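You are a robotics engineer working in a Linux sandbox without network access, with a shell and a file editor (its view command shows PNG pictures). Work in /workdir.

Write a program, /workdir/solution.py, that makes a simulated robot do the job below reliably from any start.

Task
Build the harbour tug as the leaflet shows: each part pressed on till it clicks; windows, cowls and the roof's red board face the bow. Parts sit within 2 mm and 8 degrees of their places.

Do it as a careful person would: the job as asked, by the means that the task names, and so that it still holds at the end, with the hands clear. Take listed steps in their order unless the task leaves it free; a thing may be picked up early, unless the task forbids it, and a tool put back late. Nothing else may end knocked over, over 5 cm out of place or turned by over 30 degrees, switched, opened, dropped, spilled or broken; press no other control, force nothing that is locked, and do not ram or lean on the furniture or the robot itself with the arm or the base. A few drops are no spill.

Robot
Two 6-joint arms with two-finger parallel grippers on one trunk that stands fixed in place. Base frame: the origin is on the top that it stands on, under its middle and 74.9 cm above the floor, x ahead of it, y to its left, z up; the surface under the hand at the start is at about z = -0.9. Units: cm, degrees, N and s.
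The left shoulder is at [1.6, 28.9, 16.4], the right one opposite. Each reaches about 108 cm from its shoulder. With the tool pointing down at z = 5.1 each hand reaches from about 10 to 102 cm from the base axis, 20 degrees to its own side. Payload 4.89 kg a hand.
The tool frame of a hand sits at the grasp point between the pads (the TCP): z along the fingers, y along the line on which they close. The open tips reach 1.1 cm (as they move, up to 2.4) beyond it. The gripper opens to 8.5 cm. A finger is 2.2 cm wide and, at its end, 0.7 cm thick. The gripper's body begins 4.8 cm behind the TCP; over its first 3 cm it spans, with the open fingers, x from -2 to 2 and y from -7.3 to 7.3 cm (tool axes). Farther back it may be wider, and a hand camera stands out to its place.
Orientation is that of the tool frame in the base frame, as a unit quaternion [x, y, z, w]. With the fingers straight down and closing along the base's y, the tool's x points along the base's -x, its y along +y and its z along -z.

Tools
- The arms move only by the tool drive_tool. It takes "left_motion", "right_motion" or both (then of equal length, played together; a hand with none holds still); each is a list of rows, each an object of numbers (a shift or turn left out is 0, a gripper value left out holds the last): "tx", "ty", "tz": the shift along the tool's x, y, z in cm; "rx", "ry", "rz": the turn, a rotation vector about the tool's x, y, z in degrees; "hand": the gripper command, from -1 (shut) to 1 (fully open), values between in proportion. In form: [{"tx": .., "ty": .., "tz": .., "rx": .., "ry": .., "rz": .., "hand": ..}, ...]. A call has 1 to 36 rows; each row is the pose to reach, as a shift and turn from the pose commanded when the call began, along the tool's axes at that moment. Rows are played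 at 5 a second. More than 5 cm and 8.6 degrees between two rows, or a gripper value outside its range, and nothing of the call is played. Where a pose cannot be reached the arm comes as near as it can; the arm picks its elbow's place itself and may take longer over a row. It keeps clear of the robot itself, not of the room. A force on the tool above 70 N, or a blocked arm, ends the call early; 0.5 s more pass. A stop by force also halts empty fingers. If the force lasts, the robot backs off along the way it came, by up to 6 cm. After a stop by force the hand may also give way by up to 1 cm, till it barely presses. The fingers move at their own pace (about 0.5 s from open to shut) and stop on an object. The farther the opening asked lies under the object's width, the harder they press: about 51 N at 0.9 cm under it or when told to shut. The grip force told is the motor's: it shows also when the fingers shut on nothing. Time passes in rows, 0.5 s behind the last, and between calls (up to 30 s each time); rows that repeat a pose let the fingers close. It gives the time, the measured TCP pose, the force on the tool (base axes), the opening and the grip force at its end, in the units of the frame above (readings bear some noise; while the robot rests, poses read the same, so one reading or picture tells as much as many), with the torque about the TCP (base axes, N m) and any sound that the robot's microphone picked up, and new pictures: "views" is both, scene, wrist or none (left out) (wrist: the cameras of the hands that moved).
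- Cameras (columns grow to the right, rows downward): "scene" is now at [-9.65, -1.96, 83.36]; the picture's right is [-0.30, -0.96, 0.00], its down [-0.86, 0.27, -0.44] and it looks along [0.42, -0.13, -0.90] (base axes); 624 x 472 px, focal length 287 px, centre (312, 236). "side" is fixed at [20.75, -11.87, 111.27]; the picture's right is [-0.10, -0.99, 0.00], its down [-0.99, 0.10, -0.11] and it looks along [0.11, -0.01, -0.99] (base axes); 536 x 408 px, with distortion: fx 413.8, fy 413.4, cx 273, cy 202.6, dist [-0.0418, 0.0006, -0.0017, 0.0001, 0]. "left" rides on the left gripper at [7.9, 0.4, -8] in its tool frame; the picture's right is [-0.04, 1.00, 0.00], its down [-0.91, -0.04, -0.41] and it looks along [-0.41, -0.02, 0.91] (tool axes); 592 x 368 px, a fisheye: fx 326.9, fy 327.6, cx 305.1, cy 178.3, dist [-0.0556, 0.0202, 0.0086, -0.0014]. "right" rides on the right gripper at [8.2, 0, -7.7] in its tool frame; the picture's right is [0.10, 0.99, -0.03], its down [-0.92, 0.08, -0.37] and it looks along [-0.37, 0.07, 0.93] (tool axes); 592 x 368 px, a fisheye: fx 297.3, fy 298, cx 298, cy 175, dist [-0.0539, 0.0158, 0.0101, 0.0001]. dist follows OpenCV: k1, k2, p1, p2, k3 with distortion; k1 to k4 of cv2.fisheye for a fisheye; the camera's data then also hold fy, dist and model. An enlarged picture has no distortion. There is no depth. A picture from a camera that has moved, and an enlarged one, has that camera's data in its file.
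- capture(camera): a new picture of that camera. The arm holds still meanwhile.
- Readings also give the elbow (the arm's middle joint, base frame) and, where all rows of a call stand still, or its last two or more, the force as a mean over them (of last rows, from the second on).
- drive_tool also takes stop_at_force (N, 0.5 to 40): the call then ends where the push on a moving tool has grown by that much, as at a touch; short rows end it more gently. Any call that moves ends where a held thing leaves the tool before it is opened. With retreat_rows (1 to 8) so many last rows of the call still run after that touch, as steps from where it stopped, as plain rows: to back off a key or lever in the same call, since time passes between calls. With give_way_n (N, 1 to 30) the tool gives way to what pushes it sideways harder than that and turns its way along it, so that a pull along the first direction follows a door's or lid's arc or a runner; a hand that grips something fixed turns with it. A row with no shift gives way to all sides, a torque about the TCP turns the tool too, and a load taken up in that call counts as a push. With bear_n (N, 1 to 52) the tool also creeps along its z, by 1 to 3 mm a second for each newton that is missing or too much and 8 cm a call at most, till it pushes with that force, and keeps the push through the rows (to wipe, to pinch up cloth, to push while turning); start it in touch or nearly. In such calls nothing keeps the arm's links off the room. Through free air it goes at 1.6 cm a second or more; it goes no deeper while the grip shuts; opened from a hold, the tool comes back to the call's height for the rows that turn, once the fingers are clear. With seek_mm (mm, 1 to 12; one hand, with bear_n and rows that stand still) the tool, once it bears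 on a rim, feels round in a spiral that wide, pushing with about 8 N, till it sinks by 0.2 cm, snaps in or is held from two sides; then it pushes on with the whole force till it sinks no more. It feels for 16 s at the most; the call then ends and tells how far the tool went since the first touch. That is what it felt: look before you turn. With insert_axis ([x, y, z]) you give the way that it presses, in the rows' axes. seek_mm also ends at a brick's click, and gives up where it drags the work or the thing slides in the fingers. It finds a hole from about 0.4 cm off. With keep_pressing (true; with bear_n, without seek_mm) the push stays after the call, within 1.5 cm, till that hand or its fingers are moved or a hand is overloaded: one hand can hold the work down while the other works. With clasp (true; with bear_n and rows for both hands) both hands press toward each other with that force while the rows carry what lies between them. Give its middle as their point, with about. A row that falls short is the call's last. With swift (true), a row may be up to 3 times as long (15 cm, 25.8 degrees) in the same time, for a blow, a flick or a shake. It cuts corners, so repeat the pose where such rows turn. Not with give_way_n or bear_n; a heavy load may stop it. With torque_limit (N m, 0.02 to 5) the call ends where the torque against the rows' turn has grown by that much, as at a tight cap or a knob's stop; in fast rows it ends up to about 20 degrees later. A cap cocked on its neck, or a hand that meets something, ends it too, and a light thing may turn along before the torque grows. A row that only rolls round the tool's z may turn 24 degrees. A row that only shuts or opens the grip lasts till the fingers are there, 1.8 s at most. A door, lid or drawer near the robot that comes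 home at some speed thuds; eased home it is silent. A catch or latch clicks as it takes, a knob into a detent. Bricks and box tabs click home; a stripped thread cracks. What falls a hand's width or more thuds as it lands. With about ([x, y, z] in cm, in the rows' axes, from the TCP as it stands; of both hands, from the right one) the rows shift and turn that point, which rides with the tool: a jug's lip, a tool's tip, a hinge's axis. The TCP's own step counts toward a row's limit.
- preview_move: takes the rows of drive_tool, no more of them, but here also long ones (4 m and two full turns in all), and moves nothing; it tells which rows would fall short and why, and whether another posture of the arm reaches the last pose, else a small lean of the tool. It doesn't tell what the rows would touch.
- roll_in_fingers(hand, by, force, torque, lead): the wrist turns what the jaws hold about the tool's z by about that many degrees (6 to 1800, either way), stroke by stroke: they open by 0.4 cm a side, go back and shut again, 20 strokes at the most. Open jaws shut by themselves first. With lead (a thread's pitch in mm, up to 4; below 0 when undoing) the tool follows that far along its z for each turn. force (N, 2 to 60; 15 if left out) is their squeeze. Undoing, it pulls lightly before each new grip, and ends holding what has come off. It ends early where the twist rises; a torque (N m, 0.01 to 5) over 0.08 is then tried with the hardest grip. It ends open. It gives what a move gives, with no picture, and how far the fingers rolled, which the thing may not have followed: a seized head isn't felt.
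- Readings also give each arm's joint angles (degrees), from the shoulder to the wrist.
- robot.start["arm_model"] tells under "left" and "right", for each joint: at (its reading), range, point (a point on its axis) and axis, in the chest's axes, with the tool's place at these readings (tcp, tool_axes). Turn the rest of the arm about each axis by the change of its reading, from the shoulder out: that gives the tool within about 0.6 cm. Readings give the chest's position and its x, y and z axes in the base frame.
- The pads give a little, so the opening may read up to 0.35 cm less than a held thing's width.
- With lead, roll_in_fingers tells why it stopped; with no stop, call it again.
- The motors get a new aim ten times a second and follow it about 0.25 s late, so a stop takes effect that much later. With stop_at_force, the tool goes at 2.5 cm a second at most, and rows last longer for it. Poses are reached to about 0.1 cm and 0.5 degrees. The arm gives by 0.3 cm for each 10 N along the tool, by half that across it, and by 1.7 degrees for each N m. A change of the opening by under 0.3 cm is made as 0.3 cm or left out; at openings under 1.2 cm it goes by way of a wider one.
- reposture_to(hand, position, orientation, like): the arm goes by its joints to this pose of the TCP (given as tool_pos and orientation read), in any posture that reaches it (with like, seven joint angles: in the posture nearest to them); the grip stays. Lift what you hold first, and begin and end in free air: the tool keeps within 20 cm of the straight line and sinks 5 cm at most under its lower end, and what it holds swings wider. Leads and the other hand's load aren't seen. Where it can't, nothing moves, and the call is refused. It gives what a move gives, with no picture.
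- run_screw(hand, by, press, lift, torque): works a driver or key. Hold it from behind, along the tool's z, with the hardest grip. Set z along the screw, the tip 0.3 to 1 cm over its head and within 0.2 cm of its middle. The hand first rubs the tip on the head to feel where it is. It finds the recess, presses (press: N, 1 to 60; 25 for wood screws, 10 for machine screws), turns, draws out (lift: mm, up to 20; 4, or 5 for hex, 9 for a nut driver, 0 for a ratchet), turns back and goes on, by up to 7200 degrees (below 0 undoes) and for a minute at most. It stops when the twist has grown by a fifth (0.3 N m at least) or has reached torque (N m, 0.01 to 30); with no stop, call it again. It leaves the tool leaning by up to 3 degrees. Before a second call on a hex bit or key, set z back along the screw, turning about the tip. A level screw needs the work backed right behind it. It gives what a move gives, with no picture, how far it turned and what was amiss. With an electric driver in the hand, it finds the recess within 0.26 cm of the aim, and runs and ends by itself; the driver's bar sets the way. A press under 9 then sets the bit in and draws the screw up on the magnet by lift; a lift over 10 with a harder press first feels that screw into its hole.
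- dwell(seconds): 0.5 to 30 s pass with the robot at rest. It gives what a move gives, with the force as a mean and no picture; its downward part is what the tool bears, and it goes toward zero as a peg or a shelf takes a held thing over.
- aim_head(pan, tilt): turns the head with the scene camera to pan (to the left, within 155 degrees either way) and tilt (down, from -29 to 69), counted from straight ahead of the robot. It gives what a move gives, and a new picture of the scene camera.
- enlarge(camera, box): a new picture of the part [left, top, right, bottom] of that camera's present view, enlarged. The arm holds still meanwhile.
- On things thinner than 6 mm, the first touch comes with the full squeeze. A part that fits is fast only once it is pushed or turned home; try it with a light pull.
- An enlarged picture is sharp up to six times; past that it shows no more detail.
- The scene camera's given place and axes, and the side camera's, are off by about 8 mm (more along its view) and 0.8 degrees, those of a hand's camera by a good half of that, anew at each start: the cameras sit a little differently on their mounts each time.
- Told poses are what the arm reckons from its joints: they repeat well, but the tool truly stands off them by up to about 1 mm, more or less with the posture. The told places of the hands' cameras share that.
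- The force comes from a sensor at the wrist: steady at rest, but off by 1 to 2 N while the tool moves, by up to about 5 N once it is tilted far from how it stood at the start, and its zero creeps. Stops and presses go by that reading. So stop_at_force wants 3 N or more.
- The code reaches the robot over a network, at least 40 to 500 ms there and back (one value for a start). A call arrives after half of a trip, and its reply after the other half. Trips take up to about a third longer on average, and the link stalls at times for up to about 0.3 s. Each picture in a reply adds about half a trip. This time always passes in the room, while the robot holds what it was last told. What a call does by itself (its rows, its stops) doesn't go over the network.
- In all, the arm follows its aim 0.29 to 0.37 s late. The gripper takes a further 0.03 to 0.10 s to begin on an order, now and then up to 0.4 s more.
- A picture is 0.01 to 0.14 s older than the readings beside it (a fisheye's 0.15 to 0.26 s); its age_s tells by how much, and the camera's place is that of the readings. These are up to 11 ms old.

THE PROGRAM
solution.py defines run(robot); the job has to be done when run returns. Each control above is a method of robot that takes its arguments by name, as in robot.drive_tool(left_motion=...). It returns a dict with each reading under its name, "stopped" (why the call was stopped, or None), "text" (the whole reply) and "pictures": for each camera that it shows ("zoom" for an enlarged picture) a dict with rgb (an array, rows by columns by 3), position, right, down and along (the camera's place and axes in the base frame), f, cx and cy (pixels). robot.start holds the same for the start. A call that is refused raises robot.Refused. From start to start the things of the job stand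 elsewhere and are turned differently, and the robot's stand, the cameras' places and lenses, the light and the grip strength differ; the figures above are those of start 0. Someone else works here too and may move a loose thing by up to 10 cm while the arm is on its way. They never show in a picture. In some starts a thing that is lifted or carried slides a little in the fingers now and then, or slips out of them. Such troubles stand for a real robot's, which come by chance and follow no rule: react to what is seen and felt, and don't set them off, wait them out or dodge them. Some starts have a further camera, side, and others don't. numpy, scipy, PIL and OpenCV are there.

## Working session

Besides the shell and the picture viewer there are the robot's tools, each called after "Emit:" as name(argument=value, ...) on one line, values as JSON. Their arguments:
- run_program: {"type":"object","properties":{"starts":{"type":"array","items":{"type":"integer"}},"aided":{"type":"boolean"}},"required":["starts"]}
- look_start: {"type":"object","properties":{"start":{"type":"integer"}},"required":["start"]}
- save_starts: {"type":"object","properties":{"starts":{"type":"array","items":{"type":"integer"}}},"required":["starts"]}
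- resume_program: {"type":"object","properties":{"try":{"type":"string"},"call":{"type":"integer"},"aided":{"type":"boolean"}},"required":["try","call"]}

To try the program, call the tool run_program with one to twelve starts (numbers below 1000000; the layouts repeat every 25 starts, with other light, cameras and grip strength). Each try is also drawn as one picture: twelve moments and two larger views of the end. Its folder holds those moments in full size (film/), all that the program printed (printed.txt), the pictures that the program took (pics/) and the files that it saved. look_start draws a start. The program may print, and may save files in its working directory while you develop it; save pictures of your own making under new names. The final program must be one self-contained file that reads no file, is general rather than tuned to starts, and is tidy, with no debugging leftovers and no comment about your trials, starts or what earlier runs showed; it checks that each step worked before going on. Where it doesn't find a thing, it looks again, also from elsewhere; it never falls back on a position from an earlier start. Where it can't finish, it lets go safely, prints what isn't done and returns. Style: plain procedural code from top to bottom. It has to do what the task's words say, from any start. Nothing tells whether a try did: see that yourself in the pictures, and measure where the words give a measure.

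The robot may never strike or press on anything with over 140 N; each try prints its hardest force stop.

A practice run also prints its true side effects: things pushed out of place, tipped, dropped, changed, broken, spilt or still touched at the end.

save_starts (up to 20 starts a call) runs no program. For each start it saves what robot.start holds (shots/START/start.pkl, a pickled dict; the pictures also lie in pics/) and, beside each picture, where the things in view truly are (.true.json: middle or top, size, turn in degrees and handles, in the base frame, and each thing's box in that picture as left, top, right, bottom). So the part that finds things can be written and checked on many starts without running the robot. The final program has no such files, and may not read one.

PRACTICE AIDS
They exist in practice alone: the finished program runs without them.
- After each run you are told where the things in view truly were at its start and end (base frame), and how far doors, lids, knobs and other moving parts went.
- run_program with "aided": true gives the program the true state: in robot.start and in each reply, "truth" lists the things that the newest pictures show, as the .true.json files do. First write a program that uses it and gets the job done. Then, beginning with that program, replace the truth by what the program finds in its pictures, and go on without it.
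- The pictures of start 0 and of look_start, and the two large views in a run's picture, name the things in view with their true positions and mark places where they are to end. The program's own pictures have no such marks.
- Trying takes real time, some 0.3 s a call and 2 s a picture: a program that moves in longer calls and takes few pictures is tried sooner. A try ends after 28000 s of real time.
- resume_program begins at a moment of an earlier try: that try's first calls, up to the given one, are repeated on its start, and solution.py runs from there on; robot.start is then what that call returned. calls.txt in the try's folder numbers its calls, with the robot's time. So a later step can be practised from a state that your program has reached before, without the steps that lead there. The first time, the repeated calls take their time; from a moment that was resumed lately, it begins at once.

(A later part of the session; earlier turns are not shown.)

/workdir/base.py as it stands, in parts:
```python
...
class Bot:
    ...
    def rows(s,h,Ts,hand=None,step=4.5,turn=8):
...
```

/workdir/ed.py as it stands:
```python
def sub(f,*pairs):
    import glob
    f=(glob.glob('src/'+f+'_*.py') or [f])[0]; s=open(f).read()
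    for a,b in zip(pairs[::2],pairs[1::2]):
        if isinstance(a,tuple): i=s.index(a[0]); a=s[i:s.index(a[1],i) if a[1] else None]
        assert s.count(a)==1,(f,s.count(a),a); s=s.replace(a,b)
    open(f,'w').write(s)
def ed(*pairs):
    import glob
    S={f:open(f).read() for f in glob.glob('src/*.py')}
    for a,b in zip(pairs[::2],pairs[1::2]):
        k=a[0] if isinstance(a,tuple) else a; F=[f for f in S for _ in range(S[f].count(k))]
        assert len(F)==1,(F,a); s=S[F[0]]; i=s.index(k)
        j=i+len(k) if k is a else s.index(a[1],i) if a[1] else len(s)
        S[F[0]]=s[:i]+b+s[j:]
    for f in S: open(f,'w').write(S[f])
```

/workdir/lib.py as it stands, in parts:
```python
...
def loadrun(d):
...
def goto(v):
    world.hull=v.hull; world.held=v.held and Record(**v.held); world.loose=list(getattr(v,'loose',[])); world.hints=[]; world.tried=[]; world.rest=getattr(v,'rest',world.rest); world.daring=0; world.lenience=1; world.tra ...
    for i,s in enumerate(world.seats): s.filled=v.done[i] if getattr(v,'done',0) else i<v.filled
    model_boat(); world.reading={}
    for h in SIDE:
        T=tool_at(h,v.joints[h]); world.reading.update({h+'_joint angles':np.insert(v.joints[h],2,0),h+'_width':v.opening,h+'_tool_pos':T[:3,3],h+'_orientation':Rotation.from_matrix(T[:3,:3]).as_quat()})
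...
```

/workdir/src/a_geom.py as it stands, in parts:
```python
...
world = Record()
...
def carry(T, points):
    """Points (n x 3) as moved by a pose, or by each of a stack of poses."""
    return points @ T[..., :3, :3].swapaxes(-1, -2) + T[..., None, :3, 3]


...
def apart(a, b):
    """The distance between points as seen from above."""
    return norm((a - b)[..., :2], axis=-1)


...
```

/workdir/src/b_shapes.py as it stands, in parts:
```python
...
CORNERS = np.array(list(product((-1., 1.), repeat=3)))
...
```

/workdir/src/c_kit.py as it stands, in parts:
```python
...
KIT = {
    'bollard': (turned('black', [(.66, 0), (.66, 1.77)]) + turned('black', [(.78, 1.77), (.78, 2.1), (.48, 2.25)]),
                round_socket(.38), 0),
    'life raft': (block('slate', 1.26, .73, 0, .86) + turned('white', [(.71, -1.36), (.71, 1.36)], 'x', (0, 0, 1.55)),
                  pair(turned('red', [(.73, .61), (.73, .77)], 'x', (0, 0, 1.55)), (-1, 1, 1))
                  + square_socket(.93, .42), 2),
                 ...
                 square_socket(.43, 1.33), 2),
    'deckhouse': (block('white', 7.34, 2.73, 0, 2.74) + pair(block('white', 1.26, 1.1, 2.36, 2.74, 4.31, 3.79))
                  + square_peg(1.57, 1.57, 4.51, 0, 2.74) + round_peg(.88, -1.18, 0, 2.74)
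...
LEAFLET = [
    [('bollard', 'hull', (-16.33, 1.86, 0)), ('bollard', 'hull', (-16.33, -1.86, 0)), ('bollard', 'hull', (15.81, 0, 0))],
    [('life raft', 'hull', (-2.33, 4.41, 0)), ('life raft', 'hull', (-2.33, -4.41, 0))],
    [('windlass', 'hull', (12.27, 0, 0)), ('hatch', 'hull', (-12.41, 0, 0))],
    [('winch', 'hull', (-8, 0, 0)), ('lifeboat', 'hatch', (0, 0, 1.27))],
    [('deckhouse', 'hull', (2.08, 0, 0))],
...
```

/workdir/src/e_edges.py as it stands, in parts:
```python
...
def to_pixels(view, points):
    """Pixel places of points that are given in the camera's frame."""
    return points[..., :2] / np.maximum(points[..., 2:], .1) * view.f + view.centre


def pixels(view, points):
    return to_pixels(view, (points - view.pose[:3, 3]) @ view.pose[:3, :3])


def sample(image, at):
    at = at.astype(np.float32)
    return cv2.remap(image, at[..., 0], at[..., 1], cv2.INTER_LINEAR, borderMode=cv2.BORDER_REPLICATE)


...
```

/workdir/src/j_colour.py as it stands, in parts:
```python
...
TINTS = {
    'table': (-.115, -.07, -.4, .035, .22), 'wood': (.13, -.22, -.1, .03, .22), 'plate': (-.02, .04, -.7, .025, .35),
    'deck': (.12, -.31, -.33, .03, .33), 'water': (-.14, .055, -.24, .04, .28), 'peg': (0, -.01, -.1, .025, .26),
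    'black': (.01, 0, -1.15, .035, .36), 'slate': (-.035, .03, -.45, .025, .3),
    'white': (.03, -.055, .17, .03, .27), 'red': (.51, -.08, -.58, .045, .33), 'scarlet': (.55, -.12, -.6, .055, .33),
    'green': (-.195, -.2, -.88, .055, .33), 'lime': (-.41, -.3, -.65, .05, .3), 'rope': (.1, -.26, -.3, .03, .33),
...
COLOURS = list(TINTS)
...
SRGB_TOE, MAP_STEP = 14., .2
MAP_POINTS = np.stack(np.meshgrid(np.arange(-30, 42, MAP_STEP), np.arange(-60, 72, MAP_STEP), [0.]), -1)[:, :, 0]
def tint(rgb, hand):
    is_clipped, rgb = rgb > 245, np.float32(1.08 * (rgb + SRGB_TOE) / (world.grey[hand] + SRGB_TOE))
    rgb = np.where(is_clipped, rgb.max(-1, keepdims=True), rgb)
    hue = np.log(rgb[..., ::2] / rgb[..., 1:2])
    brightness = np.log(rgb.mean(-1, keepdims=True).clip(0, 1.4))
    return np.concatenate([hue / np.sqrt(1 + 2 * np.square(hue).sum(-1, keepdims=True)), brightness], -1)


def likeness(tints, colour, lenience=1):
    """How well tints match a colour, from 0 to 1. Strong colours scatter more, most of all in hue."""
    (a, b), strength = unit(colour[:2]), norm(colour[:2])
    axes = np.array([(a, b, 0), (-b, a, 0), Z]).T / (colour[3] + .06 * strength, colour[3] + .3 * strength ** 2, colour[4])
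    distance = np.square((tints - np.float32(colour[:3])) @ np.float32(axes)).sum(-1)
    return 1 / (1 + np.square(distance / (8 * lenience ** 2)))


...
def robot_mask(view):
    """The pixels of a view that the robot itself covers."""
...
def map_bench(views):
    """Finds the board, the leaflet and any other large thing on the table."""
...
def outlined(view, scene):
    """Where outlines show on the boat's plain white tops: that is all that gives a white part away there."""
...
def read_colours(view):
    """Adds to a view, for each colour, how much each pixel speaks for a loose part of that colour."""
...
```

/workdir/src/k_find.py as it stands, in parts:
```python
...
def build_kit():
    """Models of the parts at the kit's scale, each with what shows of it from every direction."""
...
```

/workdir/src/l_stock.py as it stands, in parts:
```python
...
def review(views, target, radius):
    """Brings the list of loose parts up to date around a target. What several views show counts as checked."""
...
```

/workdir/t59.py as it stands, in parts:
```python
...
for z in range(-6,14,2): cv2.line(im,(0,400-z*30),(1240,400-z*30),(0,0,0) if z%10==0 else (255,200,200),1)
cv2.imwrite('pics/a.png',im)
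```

```bash
cd /workdir && export OMP_NUM_THREADS=1; grep ^photo runs/061_start270/out.txt | sed -n '14,47p' | cut -c1-70; cat > t70.py <<'E'
from lib import *
V=loadrun('runs/'+sys.argv[1]); build_kit(); rows=[]
print(world.grey, world.tints['wood'])
for n in eval(sys.argv[2]):
    v=V[n]; goto(v); read_colours(v); g=lambda a:cv2.cvtColor(np.uint8(np.clip(a,0,1)*255),cv2.COLOR_GRAY2RGB)
    rows.append(np.vstack([cv2.resize(a,(320,320),interpolation=cv2.INTER_AREA) for a in (v.rgb,g(v.strange),g(v.votes[COLOURS.index('white')]/1.6+.375),g(v.votes[COLOURS.index('yellow')]/1.6+.375))]))
cv2.imwrite('pics/a.png',np.hstack(rows)[...,::-1])
E
rm -f pics/a.png; python t70.py 061_start270 '[23,26,41,43,45]'
```

```text
photo 13 look<survey right [ 23.   -39.52   0.47] [ 23.71 -39.38  44.3
photo 14 look<survey right [ 33.6  -38.82   0.47] [ 33.42 -38.28  44.2
photo 15 look<survey right [ 56.58 -38.13   0.47] [ 56.16 -38.44  44.2
photo 16 look<survey right [ 55.89 -15.14   0.47] [ 56.5  -15.76  44.2
photo 17 look<survey right [ 32.9  -15.83   0.47] [ 33.4  -16.6   44.2
photo 18 look<survey right [  9.91 -16.53   0.47] [ 10.59 -16.98  44.3
photo 19 look<survey left [9.21 6.46 0.47] [ 9.22  6.68 43.36] [ 45. -
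photo 20 look<survey left [32.2   7.16  0.47] [31.07  6.66 43.47] [28.
photo 21 look<survey left [55.19  7.85  0.47] [53.94  7.99 43.43] [23.
photo 22 look<survey left [54.5  30.84  0.47] [53.57 29.98 43.45] [  5
photo 23 look<survey left [31.51 30.15  0.47] [31.84 29.54 43.46] [ -2
photo 24 look<survey left [ 8.52 29.45  0.47] [ 8.21 30.21 43.38] [ 34
photo 25 look<survey left [23.   52.44  0.47] [22.81 51.91 43.24] [-32
photo 26 look<survey left [30.81 53.13  0.47] [29.61 53.59 43.4 ] [-28
photo 27 look<survey left [53.8  53.83  0.47] [52.56 54.64 43.45] [ -1
photo 28 look<survey right [ 23.   -39.52   0.47] [ 32.43 -23.57  40.1
photo 29 look<survey right [ 33.6  -38.82   0.47] [ 33.71 -20.41  40.2
photo 30 look<survey right [ 56.58 -38.13   0.47] [ 40.63 -29.09  40.2
photo 31 look<survey right [ 55.89 -15.14   0.47] [ 37.38 -15.4   40.1
photo 32 look<survey right [ 32.9  -15.83   0.47] [32.97  2.56 40.12] 
photo 33 look<survey right [  9.91 -16.53   0.47] [10.01  1.89 40.29] 
photo 34 look<survey left [9.21 6.46 0.47] [17.93 21.61 39.57] [  4. -
photo 35 look<survey left [32.2   7.16  0.47] [15.94 16.02 39.17] [ 38
photo 36 look<survey left [55.19  7.85  0.47] [38.99 16.61 39.25] [ 20
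photo 37 look<survey left [54.5  30.84  0.47] [35.77 30.63 39.17] [  6
photo 38 look<survey left [31.51 30.15  0.47] [12.78 29.84 39.14] [ 20
photo 39 look<survey left [ 8.52 29.45  0.47] [26.3  28.98 39.53] [ -1
photo 40 look<survey left [23.   52.44  0.47] [38.67 42.71 39.3 ] [-21
photo 41 look<survey left [30.81 53.13  0.47] [49.11 52.52 39.31] [-35
photo 42 look<survey left [53.8  53.83  0.47] [37.99 44.19 39.3 ] [-30
photo 43 look<inspect left [25.5 34.4  1.2] [31.82 38.22 18.63] [ -9. 
photo 44 look<inspect left [25.5 34.4  1.2] [18.05 30.22 18.12] [ 21. 
photo 45 look<inspect left [25.5 34.4  1.2] [31.11 23.98 16.06] [  8. 
photo 46 look<inspect left [25.5 34.4  1.2] [32.68 37.84 18.42] [-35. 
{'left': array([241., 253., 239.]), 'right': array([130., 134., 120.])} (np.float32(0.086174875), np.float32(-0.22187172), np.float32(-0.008613892), 0.016, 0.22)
```

View /workdir/pics/a.png

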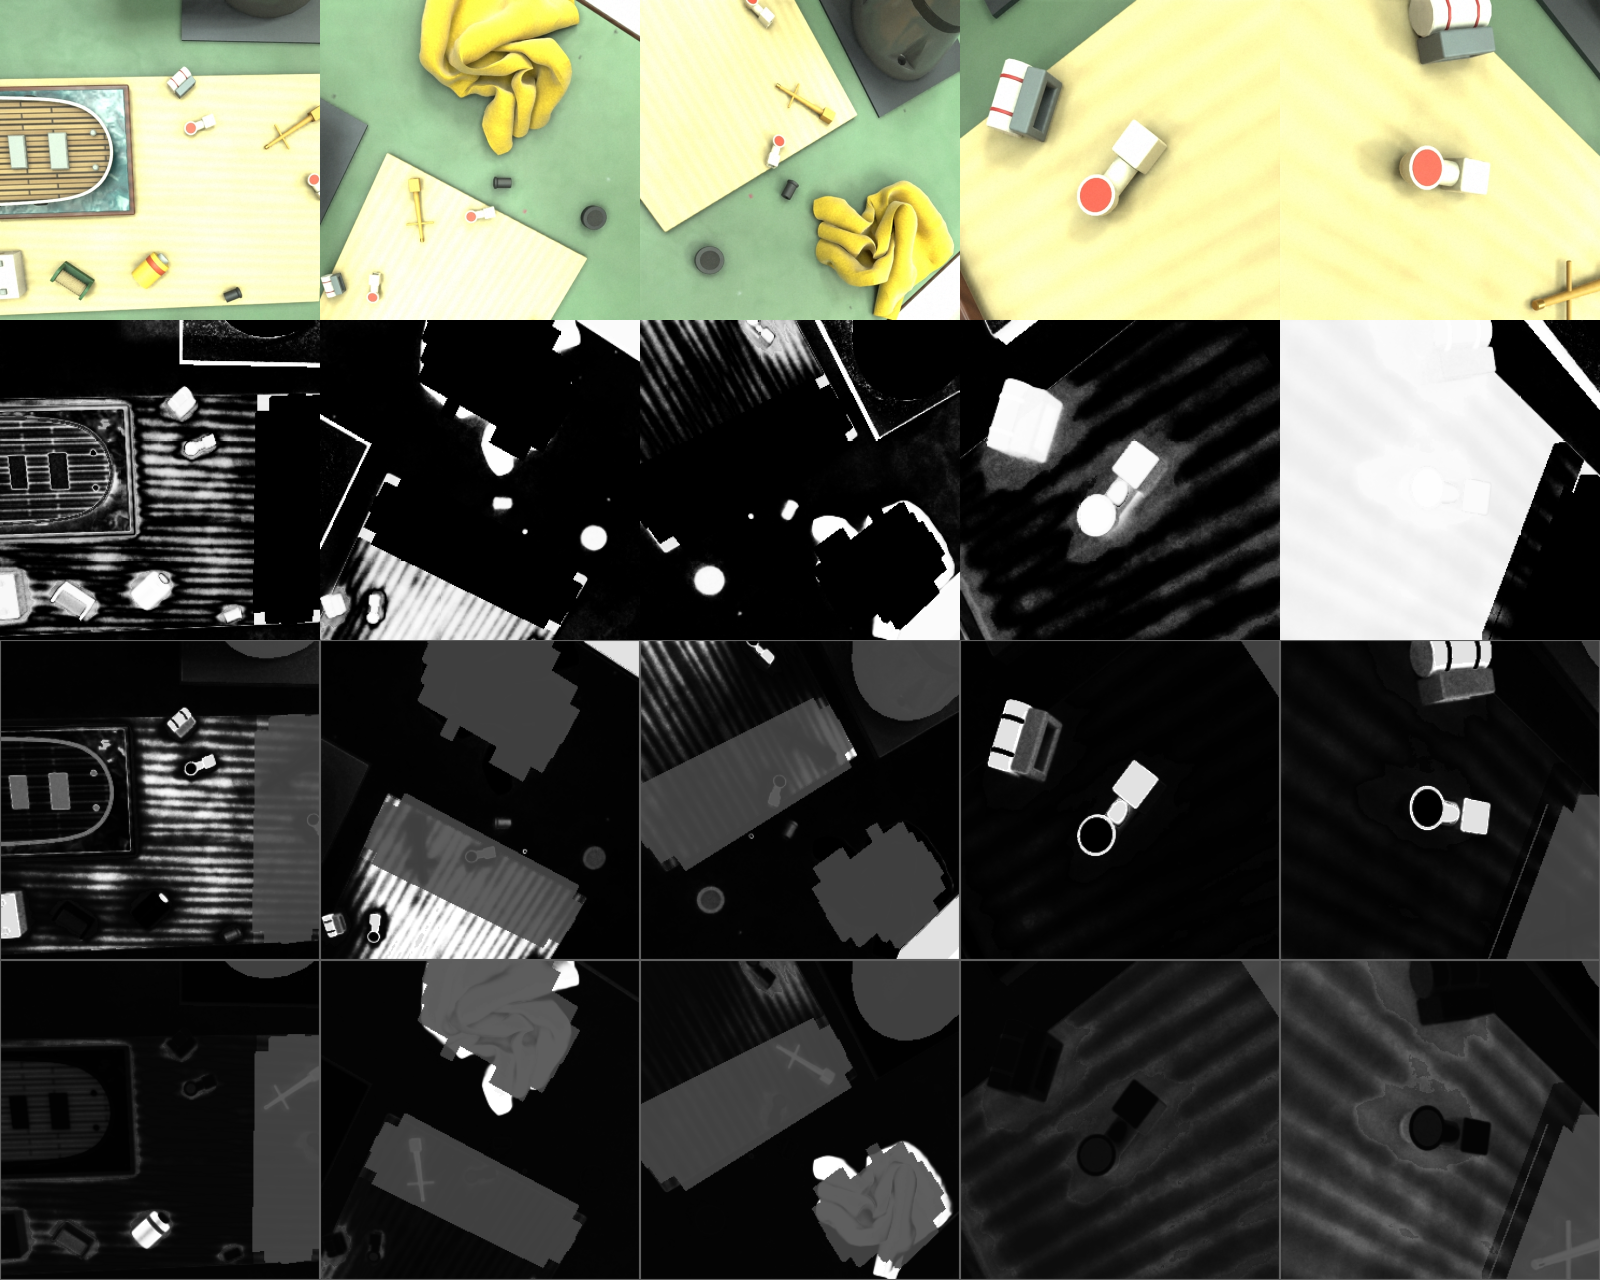

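```bash
cd /workdir && export OMP_NUM_THREADS=1; cat > t71.py <<'E'
# map_bench on logged first surveys: board extents, clutter count
from lib import *
for d in sum((sorted(glob.glob('runs/'+x)) for x in sys.argv[1].split(',')),[]):
    try: V=loadrun(d)
    except Exception: continue
    S=[v for v in V if 'survey' in v.tag][:15]
    if len(S)<15: continue
    old=carry(inv(world.bench)@world.board,CORNERS); n0=len(world.room['clutter']); lf=world.room['leaflet'].copy(); goto(S[0])
    world.tints=dict(TINTS); map_bench(S); new=carry(inv(world.bench)@world.board,CORNERS)
    print(d[5:],'grey',int(world.grey['left'][1]),int(world.grey['right'][1]),'size',(2*norm(world.board[:3,:2],axis=0)).round(1),'moved %.1f'%np.abs(old-new).max(),'leaflet %.1f'%np.abs(carry(lf,CORNERS)-carry(world.room['leaflet'],CORNERS)).max(),'clutter',n0,len(world.room['clutter']),flush=True)
E
cat > /tmp/e.py <<'E'
from ed import ed
ed('SRGB_TOE, MAP_STEP = 14., .2','SRGB_TOE, CLIPPED, MAP_STEP = 14., 245, .2',
'rgb > 245,','rgb > CLIPPED,',
('def survey_map(views, height):','def best_rectangle'),
'''def survey_map(views, height):
    """The tints and the glare in the views, laid on a level plane: stacks of maps with the bench's x along the columns."""
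    maps, glare = [], []
    for view in views:
        at = pixels(view, carry(world.bench, MAP_POINTS + height * Z))
        seen = ((at > 0) & (at < len(view.rgb) - 1)).all(-1) & (sample(robot_mask(view), at) == 0)
        rgb = sample(cv2.GaussianBlur(view.rgb, (0, 0), 1.5), at)
        maps.append(np.where(seen[..., None], tint(rgb, view.hand), np.nan).astype(np.float32))
        glare.append(rgb[..., 0] > CLIPPED)
    return np.array(maps), np.array(glare)


''',
'''        maps = survey_map(views, height)
''','''        maps, glare = survey_map(views, height)
''',
'''        shown[name] = likeness(maps, (*world.tints[name][:3], .025, .3))
''','''        shown[name] = np.maximum(likeness(maps, (*world.tints[name][:3], .025, .3)), .5 * (name == 'wood') * glare)
''')
E
grep -n "survey_map\|245" src/*.py | cut -c1-120; PYTHONPATH=. python /tmp/e.py; (python t71.py '061_*,059_*,058_*,053_*' > /tmp/m1.txt & python t71.py '043_*,041_*,038_*' > /tmp/m2.txt; wait); cat /tmp/m1.txt /tmp/m2.txt
```

```text
src/j_colour.py:21:    is_clipped, rgb = rgb > 245, np.float32(1.08 * (rgb + SRGB_TOE) / (world.grey[hand] + SRGB_TOE))
src/j_colour.py:79:def survey_map(views, height):
src/j_colour.py:109:        maps = survey_map(views, height)
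061_start270 grey 253 134 size [28.2 86.6] moved 9.0 leaflet 0.0 clutter 14 9
059_start213 grey 192 152 size [28.8 82.4] moved 0.0 leaflet 0.0 clutter 10 10
059_start214 grey 187 212 size [29.2 88. ] moved 0.0 leaflet 0.0 clutter 9 9
059_start215 grey 172 178 size [28.6 83.2] moved 0.0 leaflet 0.0 clutter 9 9
059_start217 grey 167 144 size [29.8 85.2] moved 0.0 leaflet 0.0 clutter 9 9
059_start218 grey 172 170 size [27.8 87.6] moved 0.0 leaflet 0.0 clutter 10 10
059_start219 grey 170 173 size [28.8 84.2] moved 0.0 leaflet 0.0 clutter 9 9
059_start231 grey 165 136 size [28.6 85.6] moved 0.0 leaflet 0.0 clutter 9 9
059_start241 grey 187 175 size [29.4 85.4] moved 0.0 leaflet 0.0 clutter 9 9
059_start246 grey 195 202 size [28.6 84.8] moved 0.0 leaflet 0.0 clutter 9 9
059_start247 grey 202 209 size [29.2 82.2] moved 0.0 leaflet 0.0 clutter 9 9
058_start212 grey 182 177 size [28.4 86.4] moved 0.0 leaflet 0.0 clutter 9 9
053_start179 grey 170 167 size [28.8 83.2] moved 0.0 leaflet 0.0 clutter 9 9
053_start180 grey 158 145 size [28.4 81.8] moved 0.0 leaflet 0.0 clutter 9 9
053_start181 grey 201 185 size [28.8 85.8] moved 0.0 leaflet 0.0 clutter 9 9
053_start182 grey 133 146 size [28.  83.8] moved 0.0 leaflet 0.0 clutter 9 9
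053_start183 grey 163 163 size [29.8 84.6] moved 0.0 leaflet 0.0 clutter 9 9
053_start184 grey 147 159 size [29.2 85.2] moved 0.0 leaflet 0.0 clutter 9 9
053_start185 grey 166 172 size [28.8 82. ] moved 0.0 leaflet 0.0 clutter 10 10
053_start186 grey 235 245 size [29.4 85.6] moved 0.0 leaflet 0.0 clutter 9 9
053_start187 grey 168 163 size [28.4 86.6] moved 0.0 leaflet 0.0 clutter 9 9
053_start188 grey 178 253 size [28.8 82.6] moved 0.0 leaflet 0.0 clutter 9 9
053_start189 grey 205 182 size [29. 88.] moved 0.0 leaflet 0.0 clutter 9 9
053_start190 grey 187 173 size [28.4 83.2] moved 0.0 leaflet 0.0 clutter 9 9
043_start167 grey 216 189 size [29.8 85.2] moved 0.0 leaflet 0.0 clutter 9 9
043_start168 grey 137 152 size [28.  87.8] moved 0.0 leaflet 0.0 clutter 9 9
043_start169 grey 183 199 size [29.  84.4] moved 0.0 leaflet 0.0 clutter 9 9
043_start170 grey 158 146 size [28.2 86.6] moved 0.0 leaflet 0.0 clutter 9 9
043_start171 grey 162 141 size [28.8 84.8] moved 0.0 leaflet 0.0 clutter 9 9
043_start172 grey 218 175 size [29.2 82.2] moved 6.8 leaflet 0.0 clutter 9 9
043_start173 grey 158 132 size [29. 84.] moved 0.0 leaflet 0.0 clutter 10 10
043_start174 grey 126 134 size [29.8 87.4] moved 0.0 leaflet 0.0 clutter 10 10
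043_start175 grey 158 156 size [29.  83.6] moved 0.0 leaflet 0.0 clutter 9 9
043_start176 grey 187 199 size [27.8 83.4] moved 0.0 leaflet 0.0 clutter 9 9
043_start177 grey 152 151 size [29.  83.2] moved 0.0 leaflet 0.0 clutter 9 9
043_start178 grey 165 178 size [30.  85.8] moved 0.0 leaflet 0.0 clutter 9 9
041_start145 grey 194 184 size [28.2 86.6] moved 0.0 leaflet 0.0 clutter 9 9
041_start148 grey 142 152 size [29. 84.] moved 0.0 leaflet 0.0 clutter 9 9
041_start156 grey 179 195 size [28.6 85.4] moved 0.0 leaflet 0.0 clutter 9 9
041_start157 grey 188 212 size [27.8 83.8] moved 0.0 leaflet 0.0 clutter 9 9
041_start159 grey 155 147 size [29.2 85.4] moved 0.0 leaflet 0.0 clutter 9 9
041_start160 grey 182 193 size [28.8 82. ] moved 0.0 leaflet 0.0 clutter 10 10
041_start161 grey 213 197 size [29.2 85.6] moved 0.0 leaflet 0.0 clutter 9 9
041_start162 grey 224 196 size [28.4 86.6] moved 0.0 leaflet 0.0 clutter 9 9
041_start163 grey 170 193 size [28.8 82.4] moved 0.0 leaflet 0.0 clutter 10 10
041_start164 grey 165 135 size [29.  87.8] moved 0.0 leaflet 0.0 clutter 9 9
041_start165 grey 193 187 size [28.4 83.2] moved 0.0 leaflet 0.0 clutter 9 9
041_start166 grey 193 186 size [29.2 85.2] moved 0.0 leaflet 0.0 clutter 9 9
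038_start128 grey 159 172 size [30.  85.8] moved 0.0 leaflet 0.0 clutter 9 9
038_start129 grey 159 178 size [28.6 82.8] moved 0.0 leaflet 0.0 clutter 9 9
038_start130 grey 194 212 size [28.4 81.6] moved 0.0 leaflet 0.0 clutter 9 9
038_start131 grey 172 166 size [28.6 85.6] moved 0.0 leaflet 0.0 clutter 9 9
038_start135 grey 177 172 size [28.8 81.8] moved 0.0 leaflet 0.0 clutter 9 9
038_start137 grey 192 210 size [28.4 86.4] moved 0.0 leaflet 0.0 clutter 9 9
038_start140 grey 169 171 size [28.4 83.2] moved 0.0 leaflet 0.0 clutter 9 9
038_start146 grey 167 154 size [28.8 84.4] moved 0.0 leaflet 0.0 clutter 9 9
038_start150 grey 165 181 size [28.8 83.6] moved 0.0 leaflet 0.0 clutter 9 9
038_start151 grey 65 151 size [28.  83.4] moved 0.0 leaflet 0.0 clutter 9 9
038_start152 grey 205 200 size [28.8 83. ] moved 0.0 leaflet 0.0 clutter 9 9
038_start158 grey 154 160 size [29.6 84.6] moved 0.0 leaflet 0.0 clutter 9 9
```

```bash
cd /workdir && export OMP_NUM_THREADS=1; cat > t72.py <<'E'
# first survey again, offline: RUNS GAIN(target grey or 0) [which survey]; compares with the logged survey of the same layout
from lib import *
def true_parts(layout):
    best={}
    for d in sorted(glob.glob('runs/0[345]*')):
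        if int(d.split('start')[1])%25==layout and glob.glob(d+'/out.txt'):
            l=next((l for l in open(d+'/out.txt') if l.startswith('SURVEY')),None)
            L=eval(l[l.index('['):]) if l else []
            if len(L)>17:
                for k,x,y,b in L:
                    key=next((q for q in best if q[0]==k and abs(q[1]-x)+abs(q[2]-y)<3),(k,x,y)); best[key]=best.get(key,0)+b
    out=[]
    for kind in KIT: out+=sorted([q for q in best if q[0]==kind[:5]],key=lambda q:-best[q])[:sum(k==kind for k,_,_ in sum(LEAFLET,[]))]
    return out
for d in sum((sorted(glob.glob('runs/'+x)) for x in sys.argv[1].split(',')),[]):
    V=loadrun(d); build_kit(); A=[v for v in V if 'survey' in v.tag]; w=int(sys.argv[3]) if len(sys.argv)>3 else 0
    g=float(sys.argv[2])
    if g:
        for v in A[:30]: v.rgb=np.uint8(np.clip((v.rgb+14.)*(g+14)/(world.grey[v.hand][1]+14)-14,0,255))
        world.grey={h:np.clip((x+14)*(g+14)/(x[1]+14)-14,0,255) for h,x in world.grey.items()}
    goto(A[0]); world.loose=[]; world.tints=dict(TINTS); old=world.board; map_bench(A[:15]); t=time.time()
    for v in A[15*w:15*w+15][::-1]: review([v],v.target,22); v.votes=v.blurs=None
    T=true_parts(int(d.split('start')[1])%25); near=lambda p,q:p.kind[:5]==q[0] and abs(p.middle[0]-q[1])+abs(p.middle[1]-q[2])<3
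    print(d[5:],'board moved %.1f'%np.abs(old-world.board).max(),'missing',[(q,'hint' if any(near(h,q) for h in world.hints) else '') for q in T if not any(near(p,q) for p in world.loose)],
          'false',[(p.kind,*p.middle[:2].round().astype(int).tolist(),int(100*p.belief)) for p in world.loose if not any(near(p,q) for q in T)],
          'white',[int(100*p.belief) for p in world.loose if p.kind in('cowl','roof','deckhouse','mast') and any(near(p,q) for q in T)],'hints',len(world.hints),'%ds'%(time.time()-t),flush=True)
E
(python t72.py '061_*,053_start186,053_start188' 0 > /tmp/m1.txt & (python t72.py '061_*' 0 1;  python t72.py '059_start213,059_start217' 255) > /tmp/m2.txt; wait); cat /tmp/m1.txt /tmp/m2.txt
```

```text
061_start270 board moved 4.5 missing [(('cowl', 33, 49), ''), (('cowl', 26, 34), '')] false [('green light', 24, 60, 45), ('cowl', 48, 2, 55)] white [53, 64, 87] hints 158 50s
053_start186 board moved 0.0 missing [] false [('red light', 25, 61, 45)] white [84, 62, 49, 72, 81] hints 59 25s
053_start188 board moved 0.0 missing [] false [('red light', 30, 47, 46)] white [80, 62, 67, 63, 61] hints 77 28s
061_start270 board moved 4.5 missing [] false [('cowl', 40, 1, 39)] white [65, 57, 47, 65, 78] hints 113 35s
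059_start213 board moved 0.1 missing [(('cowl', 32, 19), '')] false [('smokestack', 37, 44, 35)] white [78, 60, 55, 59] hints 220 59s
059_start217 board moved 0.2 missing [(('bolla', 32, -34), ''), (('life ', 43, -29), ''), (('hatch', 43, -16), ''), (('deckh', 46, 1), 'hint'), (('cowl', 39, 23), ''), (('beaco', 53, -35), '')] false [('red light', 27, 51, 38), ('cowl', 44, 6, 32), ('bollard', 53, -35, 27)] white [41, 33, 62] hints 289 81s
```

```bash
cd /workdir && export OMP_NUM_THREADS=1; rm -rf keep/src_k; cp -r src keep/src_k; grep -n "def unit" -A3 src/a_geom.py; cat > /tmp/e.py <<'E'
from ed import ed
ed('def read_colours(view):','''def washed_out(view, on_board):
    """Where glare takes the colour out of the board, how well each pixel matches the wood around it."""
    rgb = view.rgb[::2, ::2].copy()
    if 2 * (rgb[on_board, 0] > CLIPPED).sum() <= on_board.sum():
        return 0
    around = cv2.medianBlur(rgb, min(int(7 * view.density) | 1, 255))
    is_glaring = on_board & (around[..., 0] > CLIPPED) & (around[..., 2] < CLIPPED + 5)
    return is_glaring * likeness(view.tints - tint(around, view.hand), (0, -.001, 0, .02, .22))


def read_colours(view):''',
'''    view.strange = np.maximum(view.strange, outlined(view, scene))
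''','''    view.strange *= 1 - washed_out(view, expected == COLOURS.index('wood'))
    view.strange = np.maximum(view.strange, outlined(view, scene))
''')
E
PYTHONPATH=. python /tmp/e.py; (python t72.py '061_*,053_start186,053_start188' 0 > /tmp/m1.txt & (python t72.py '061_*' 0 1;  python t72.py '059_start213,059_start217' 255) > /tmp/m2.txt; wait); cat /tmp/m1.txt /tmp/m2.txt; sed -i 's/^for n in eval/goto(V[13]); world.tints=dict(TINTS); map_bench(V[13:28])\nfor n in eval/' t70.py; rm -f pics/a.png; python t70.py 061_start270 '[23,26,41,43,45]'
```

```text
30:def unit(v):
31-    v = np.asarray(v, float)
32-    return v / (norm(v, axis=-1, keepdims=True) + 1e-12)
33-
061_start270 board moved 4.5 missing [] false [('red light', 24, 60, 43)] white [54, 51, 54, 46, 49, 91] hints 128 44s
053_start186 board moved 0.0 missing [] false [('smokestack', 31, 59, 52), ('red light', 25, 61, 46)] white [82, 49, 74, 56, 82] hints 60 29s
053_start188 board moved 0.0 missing [] false [('red light', 30, 47, 42)] white [61, 79, 63, 59, 59] hints 94 33s
061_start270 board moved 4.5 missing [] false [] white [65, 57, 46, 53, 78] hints 112 38s
059_start213 board moved 0.1 missing [(('cowl', 32, 19), '')] false [('smokestack', 37, 44, 35)] white [77, 60, 43, 59] hints 121 50s
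059_start217 board moved 0.2 missing [(('bolla', 32, -34), ''), (('deckh', 46, 1), 'hint'), (('cowl', 39, 23), ''), (('beaco', 53, -35), '')] false [('bollard', 53, -35, 27)] white [38, 34, 62] hints 220 62s
{'left': array([241., 253., 239.]), 'right': array([130., 134., 120.])} (np.float32(0.086174875), np.float32(-0.22187172), np.float32(-0.008613892), 0.016, 0.22)
```

View /workdir/pics/a.png

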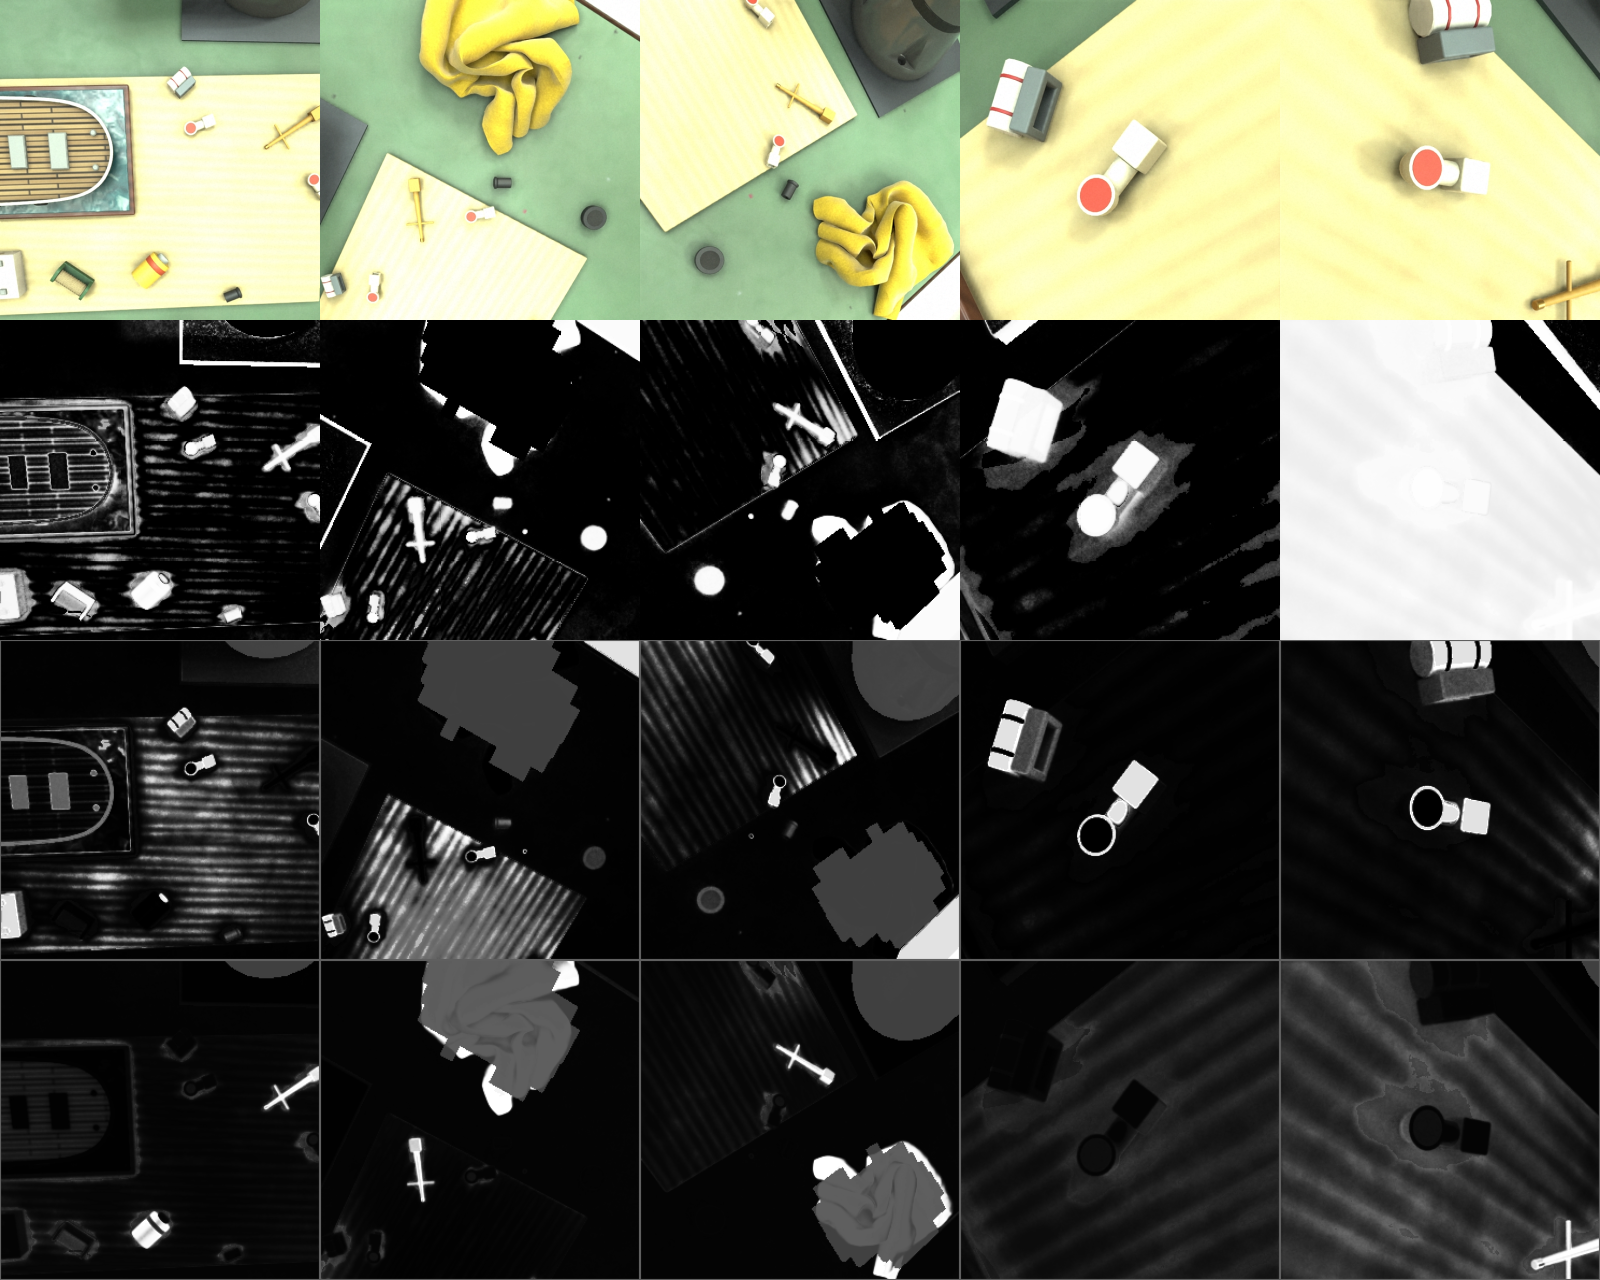

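```bash
cd /workdir && export OMP_NUM_THREADS=1; cat > /tmp/e.py <<'E'
from ed import ed
ed(('def paint(image, view, points, value):','def disc'),
'''def paint(image, view, points, value):
    """Fills the outline of a convex solid in a picture, as far as it lies in front of the camera."""
    local = carry(inv(view.pose), points)
    front, back = local[local[:, 2] > 3], local[local[:, 2] <= 3, None]
    if len(front):
        cuts = front + (back - front) * (front[:, 2:] - 3) / (front - back)[..., 2:]
        at = to_pixels(view, np.vstack([front, *cuts]))
        cv2.fillConvexPoly(image, cv2.convexHull(at.clip(-3e4, 3e4).round().astype(np.int32)), value)


''','(0, -.001, 0, .02, .22)','(0, -.01, 0, .02, .22)')
E
PYTHONPATH=. python /tmp/e.py; cat > t73.py <<'E'
# logged inspections again with the present code
from lib import *
import re
for d in sum((sorted(glob.glob('runs/'+x)) for x in sys.argv[1].split(',')),[]):
    V=loadrun(d); build_kit(); L=open(d+'/out.txt').read().split('\n'); last=[]; R=[]; t=time.time()
    for l in L:
        if l.startswith('photo') and 'look<inspect' in l: last.append(int(l.split()[1]))
        if l.startswith('INSPECT'):
            old=eval(l.split('->')[1].replace('array','np.array')); ns=last[-2:]; last=[]
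            if len(ns)<2 or not old: continue
            a,b=V[ns[0]],V[ns[1]]; goto(a); review([a,b],a.target,3); k,m,s,vo=old[0]
            new=[p for p in world.loose if p.kind==k and p.checked and norm(p.middle-m)<.15]
            if not new or new[0].support<s-.08 or new[0].votes<vo-.12: print('  DIFF',d[5:],ns,k,m,s,vo,[(p.kind,p.middle,round(p.support,2),round(float(p.votes),2)) for p in world.loose if apart(p.middle,m)<3],flush=True)
            if new: R.append((new[0].support-s,new[0].votes-vo,max(a.strange.mean(),b.strange.mean())>.5))
            a.votes=b.votes=a.blurs=b.blurs=None
    print(d,len(R),np.mean(R,0),'%ds'%(time.time()-t),flush=True)
E
(timeout 560 python t73.py '053_start186,053_start188,059_start219,059_start247,043_start176' > /tmp/m1.txt & timeout 560 python t73.py '059_start213,059_start215,059_start217,059_start246,038_start151' > /tmp/m2.txt; wait); cat /tmp/m1.txt /tmp/m2.txt | cut -c1-220 | head -60
```

```text
  DIFF 053_start186 [72, 73] winch [47.85 45.87  1.42] 0.68 0.73 [('winch', array([47.852, 45.871,  1.42 ]), np.float64(0.68), 0.6)]
runs/053_start186 26 [ 0.    -0.005  0.   ] 37s
runs/053_start188 27 [-0.001 -0.005  0.   ] 33s
runs/059_start219 33 [ 0.001 -0.006  0.   ] 50s
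runs/059_start247 29 [0.    0.001 0.   ] 41s
  DIFF 043_start176 [112, 113] windlass [ 12.5  -48.03   0.56] 0.72 0.71 [('windlass', array([ 12.494, -48.036,   0.553]), np.float64(0.72), 0.58)]
runs/043_start176 16 [ 0.003 -0.005  0.   ] 29s
runs/059_start213 31 [-0.002 -0.009  0.   ] 38s
  DIFF 059_start215 [88, 89] winch [43.5  14.45  1.56] 0.73 0.71 [('winch', array([43.498, 14.454,  1.554]), np.float64(0.73), 0.51)]
runs/059_start215 31 [-0.    -0.022  0.   ] 42s
runs/059_start217 24 [-0.003 -0.006  0.   ] 34s
runs/059_start246 24 [-0.    -0.005  0.   ] 37sTraceback (most recent call last):
  File "/workdir/t73.py", line 11, in <module>
    a,b=V[ns[0]],V[ns[1]]; goto(a); review([a,b],a.target,3); k,m,s,vo=old[0]
                                    ~~~~~~^^^^^^^^^^^^^^^^^^
  File "src/l_stock.py", line 24, in review
    read_colours(view)
    ~~~~~~~~~~~~^^^^^^
  File "src/j_colour.py", line 179, in read_colours
    alike = np.array([likeness(view.tints, world.tints[name], world.lenience) for name in COLOURS])
                                           ~~~~~~~~~~~^^^^^^
KeyError: 'scarlet'
```

```bash
cd /workdir && export OMP_NUM_THREADS=1; (timeout 560 python t72.py '061_*,059_start21[3-9],059_start231,059_start24*' 0 > /tmp/m1.txt 2>&1 & timeout 560 python t72.py '053_*' 0 > /tmp/m2.txt 2>&1; wait); cat /tmp/m1.txt /tmp/m2.txt | cut -c1-200
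```

```text
061_start270 board moved 4.5 missing [] false [('green light', 24, 60, 44)] white [53, 54, 48, 49, 87] hints 144 45s
059_start213 board moved 0.0 missing [] false [] white [76, 71, 47, 42, 72] hints 103 34s
059_start214 board moved 0.0 missing [] false [('red light', 23, 56, 37)] white [79, 85, 76, 58, 83] hints 63 30s
059_start215 board moved 0.0 missing [] false [] white [75, 66, 67, 76, 84] hints 66 30s
059_start217 board moved 0.0 missing [(('beaco', 53, -35), 'hint')] false [] white [66, 34, 52, 72, 82] hints 50 32s
059_start218 board moved 0.0 missing [] false [('green light', 37, 56, 50), ('cowl', 71, 21, 39)] white [75, 71, 70, 53, 79, 76] hints 46 26s
059_start219 board moved 0.0 missing [] false [] white [57, 74, 47, 70, 71] hints 24 31s
059_start231 board moved 0.0 missing [] false [] white [49, 76, 59, 81, 82] hints 56 27s
059_start241 board moved 0.0 missing [] false [] white [66, 82, 69, 69, 72] hints 65 29s
059_start246 board moved 0.0 missing [] false [] white [68, 52, 38, 50, 59] hints 77 28s
059_start247 board moved 0.0 missing [] false [] white [71, 73, 57, 71, 80] hints 44 28s
053_start179 board moved 0.0 missing [] false [] white [69, 78, 67, 60, 77] hints 55 26s
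053_start180 board moved 0.0 missing [] false [] white [77, 68, 49, 57, 67, 83] hints 42 31s
053_start181 board moved 0.0 missing [] false [('green light', 25, 50, 35)] white [74, 48, 69, 48, 69, 76, 45] hints 31 31s
053_start182 board moved 0.0 missing [] false [('green light', 24, 42, 33)] white [64, 45, 48, 70, 79] hints 18 28s
053_start183 board moved 0.0 missing [] false [('red light', 29, 52, 33)] white [60, 58, 54, 53, 87] hints 50 30s
053_start184 board moved 0.0 missing [] false [] white [66, 63, 60, 69, 76] hints 51 33s
053_start185 board moved 0.0 missing [] false [] white [73, 52, 67, 65, 72, 83] hints 63 28s
053_start186 board moved 0.0 missing [] false [('red light', 25, 61, 42)] white [36, 86, 53, 68, 71, 82] hints 61 30s
053_start187 board moved 0.0 missing [] false [('red light', 25, 53, 42)] white [68, 53, 83, 70, 88] hints 46 29s
053_start188 board moved 0.0 missing [(('cowl', 32, 19), '')] false [('red light', 33, 20, 35)] white [61, 79, 61, 60] hints 84 32s
053_start189 board moved 0.0 missing [] false [] white [77, 66, 55, 50, 74, 70] hints 105 31s
053_start190 board moved 0.0 missing [] false [] white [83, 75, 78, 82, 90] hints 30 27s
```

```bash
cd /workdir && cat src/[a-z]_*.py > solution.py; python -m py_compile solution.py; awk 'length>135' solution.py | wc -l; diff keep/final_c.py solution.py; cp solution.py keep/final_d.py; rm -rf keep/src_l; cp -r src keep/src_l
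```

```text
0
1123c1123
< SRGB_TOE, MAP_STEP = 14., .2
---
> SRGB_TOE, CLIPPED, MAP_STEP = 14., 245, .2
1128c1128
<     is_clipped, rgb = rgb > 245, np.float32(1.08 * (rgb + SRGB_TOE) / (world.grey[hand] + SRGB_TOE))
---
>     is_clipped, rgb = rgb > CLIPPED, np.float32(1.08 * (rgb + SRGB_TOE) / (world.grey[hand] + SRGB_TOE))
1163c1163
<     """Fills the outline of a convex solid in a picture."""
---
>     """Fills the outline of a convex solid in a picture, as far as it lies in front of the camera."""
1165,1166c1165,1168
<     if (local[:, 2] > 3).any():
<         at = to_pixels(view, local[local[:, 2] > 3])
---
>     front, back = local[local[:, 2] > 3], local[local[:, 2] <= 3, None]
>     if len(front):
>         cuts = front + (back - front) * (front[:, 2:] - 3) / (front - back)[..., 2:]
>         at = to_pixels(view, np.vstack([front, *cuts]))
1187,1188c1189,1190
<     """The tints in the views, laid on a level plane: a stack of maps with the bench's x along the columns."""
<     maps = []
---
>     """The tints and the glare in the views, laid on a level plane: stacks of maps with the bench's x along the columns."""
>     maps, glare = [], []
1192,1194c1194,1197
<         tints = tint(sample(cv2.GaussianBlur(view.rgb, (0, 0), 1.5), at), view.hand)
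<         maps.append(np.where(seen[..., None], tints, np.nan).astype(np.float32))
<     return np.array(maps)
---
>         rgb = sample(cv2.GaussianBlur(view.rgb, (0, 0), 1.5), at)
>         maps.append(np.where(seen[..., None], tint(rgb, view.hand), np.nan).astype(np.float32))
>         glare.append(rgb[..., 0] > CLIPPED)
>     return np.array(maps), np.array(glare)
1216c1219
<         maps = survey_map(views, height)
---
>         maps, glare = survey_map(views, height)
1218c1221
<         shown[name] = likeness(maps, (*world.tints[name][:3], .025, .3))
---
>         shown[name] = np.maximum(likeness(maps, (*world.tints[name][:3], .025, .3)), .5 * (name == 'wood') * glare)
1249a1253,1262
> def washed_out(view, on_board):
>     """Where glare takes the colour out of the board, how well each pixel matches the wood around it."""
>     rgb = view.rgb[::2, ::2].copy()
>     if 2 * (rgb[on_board, 0] > CLIPPED).sum() <= on_board.sum():
>         return 0
>     around = cv2.medianBlur(rgb, min(int(7 * view.density) | 1, 255))
>     is_glaring = on_board & (around[..., 0] > CLIPPED) & (around[..., 2] < CLIPPED + 5)
>     return is_glaring * likeness(view.tints - tint(around, view.hand), (0, -.01, 0, .02, .22))
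> 
> 
1270a1284
>     view.strange *= 1 - washed_out(view, expected == COLOURS.index('wood'))
```

```bash
cd /workdir && cmp solution.py keep/final_d.py && echo same; pgrep -af "t7[0-9].py"; free -m | head -2
```

```text
same
               total        used        free      shared  buff/cache   available
Mem:            3984         330        3686          13         183        3654
```

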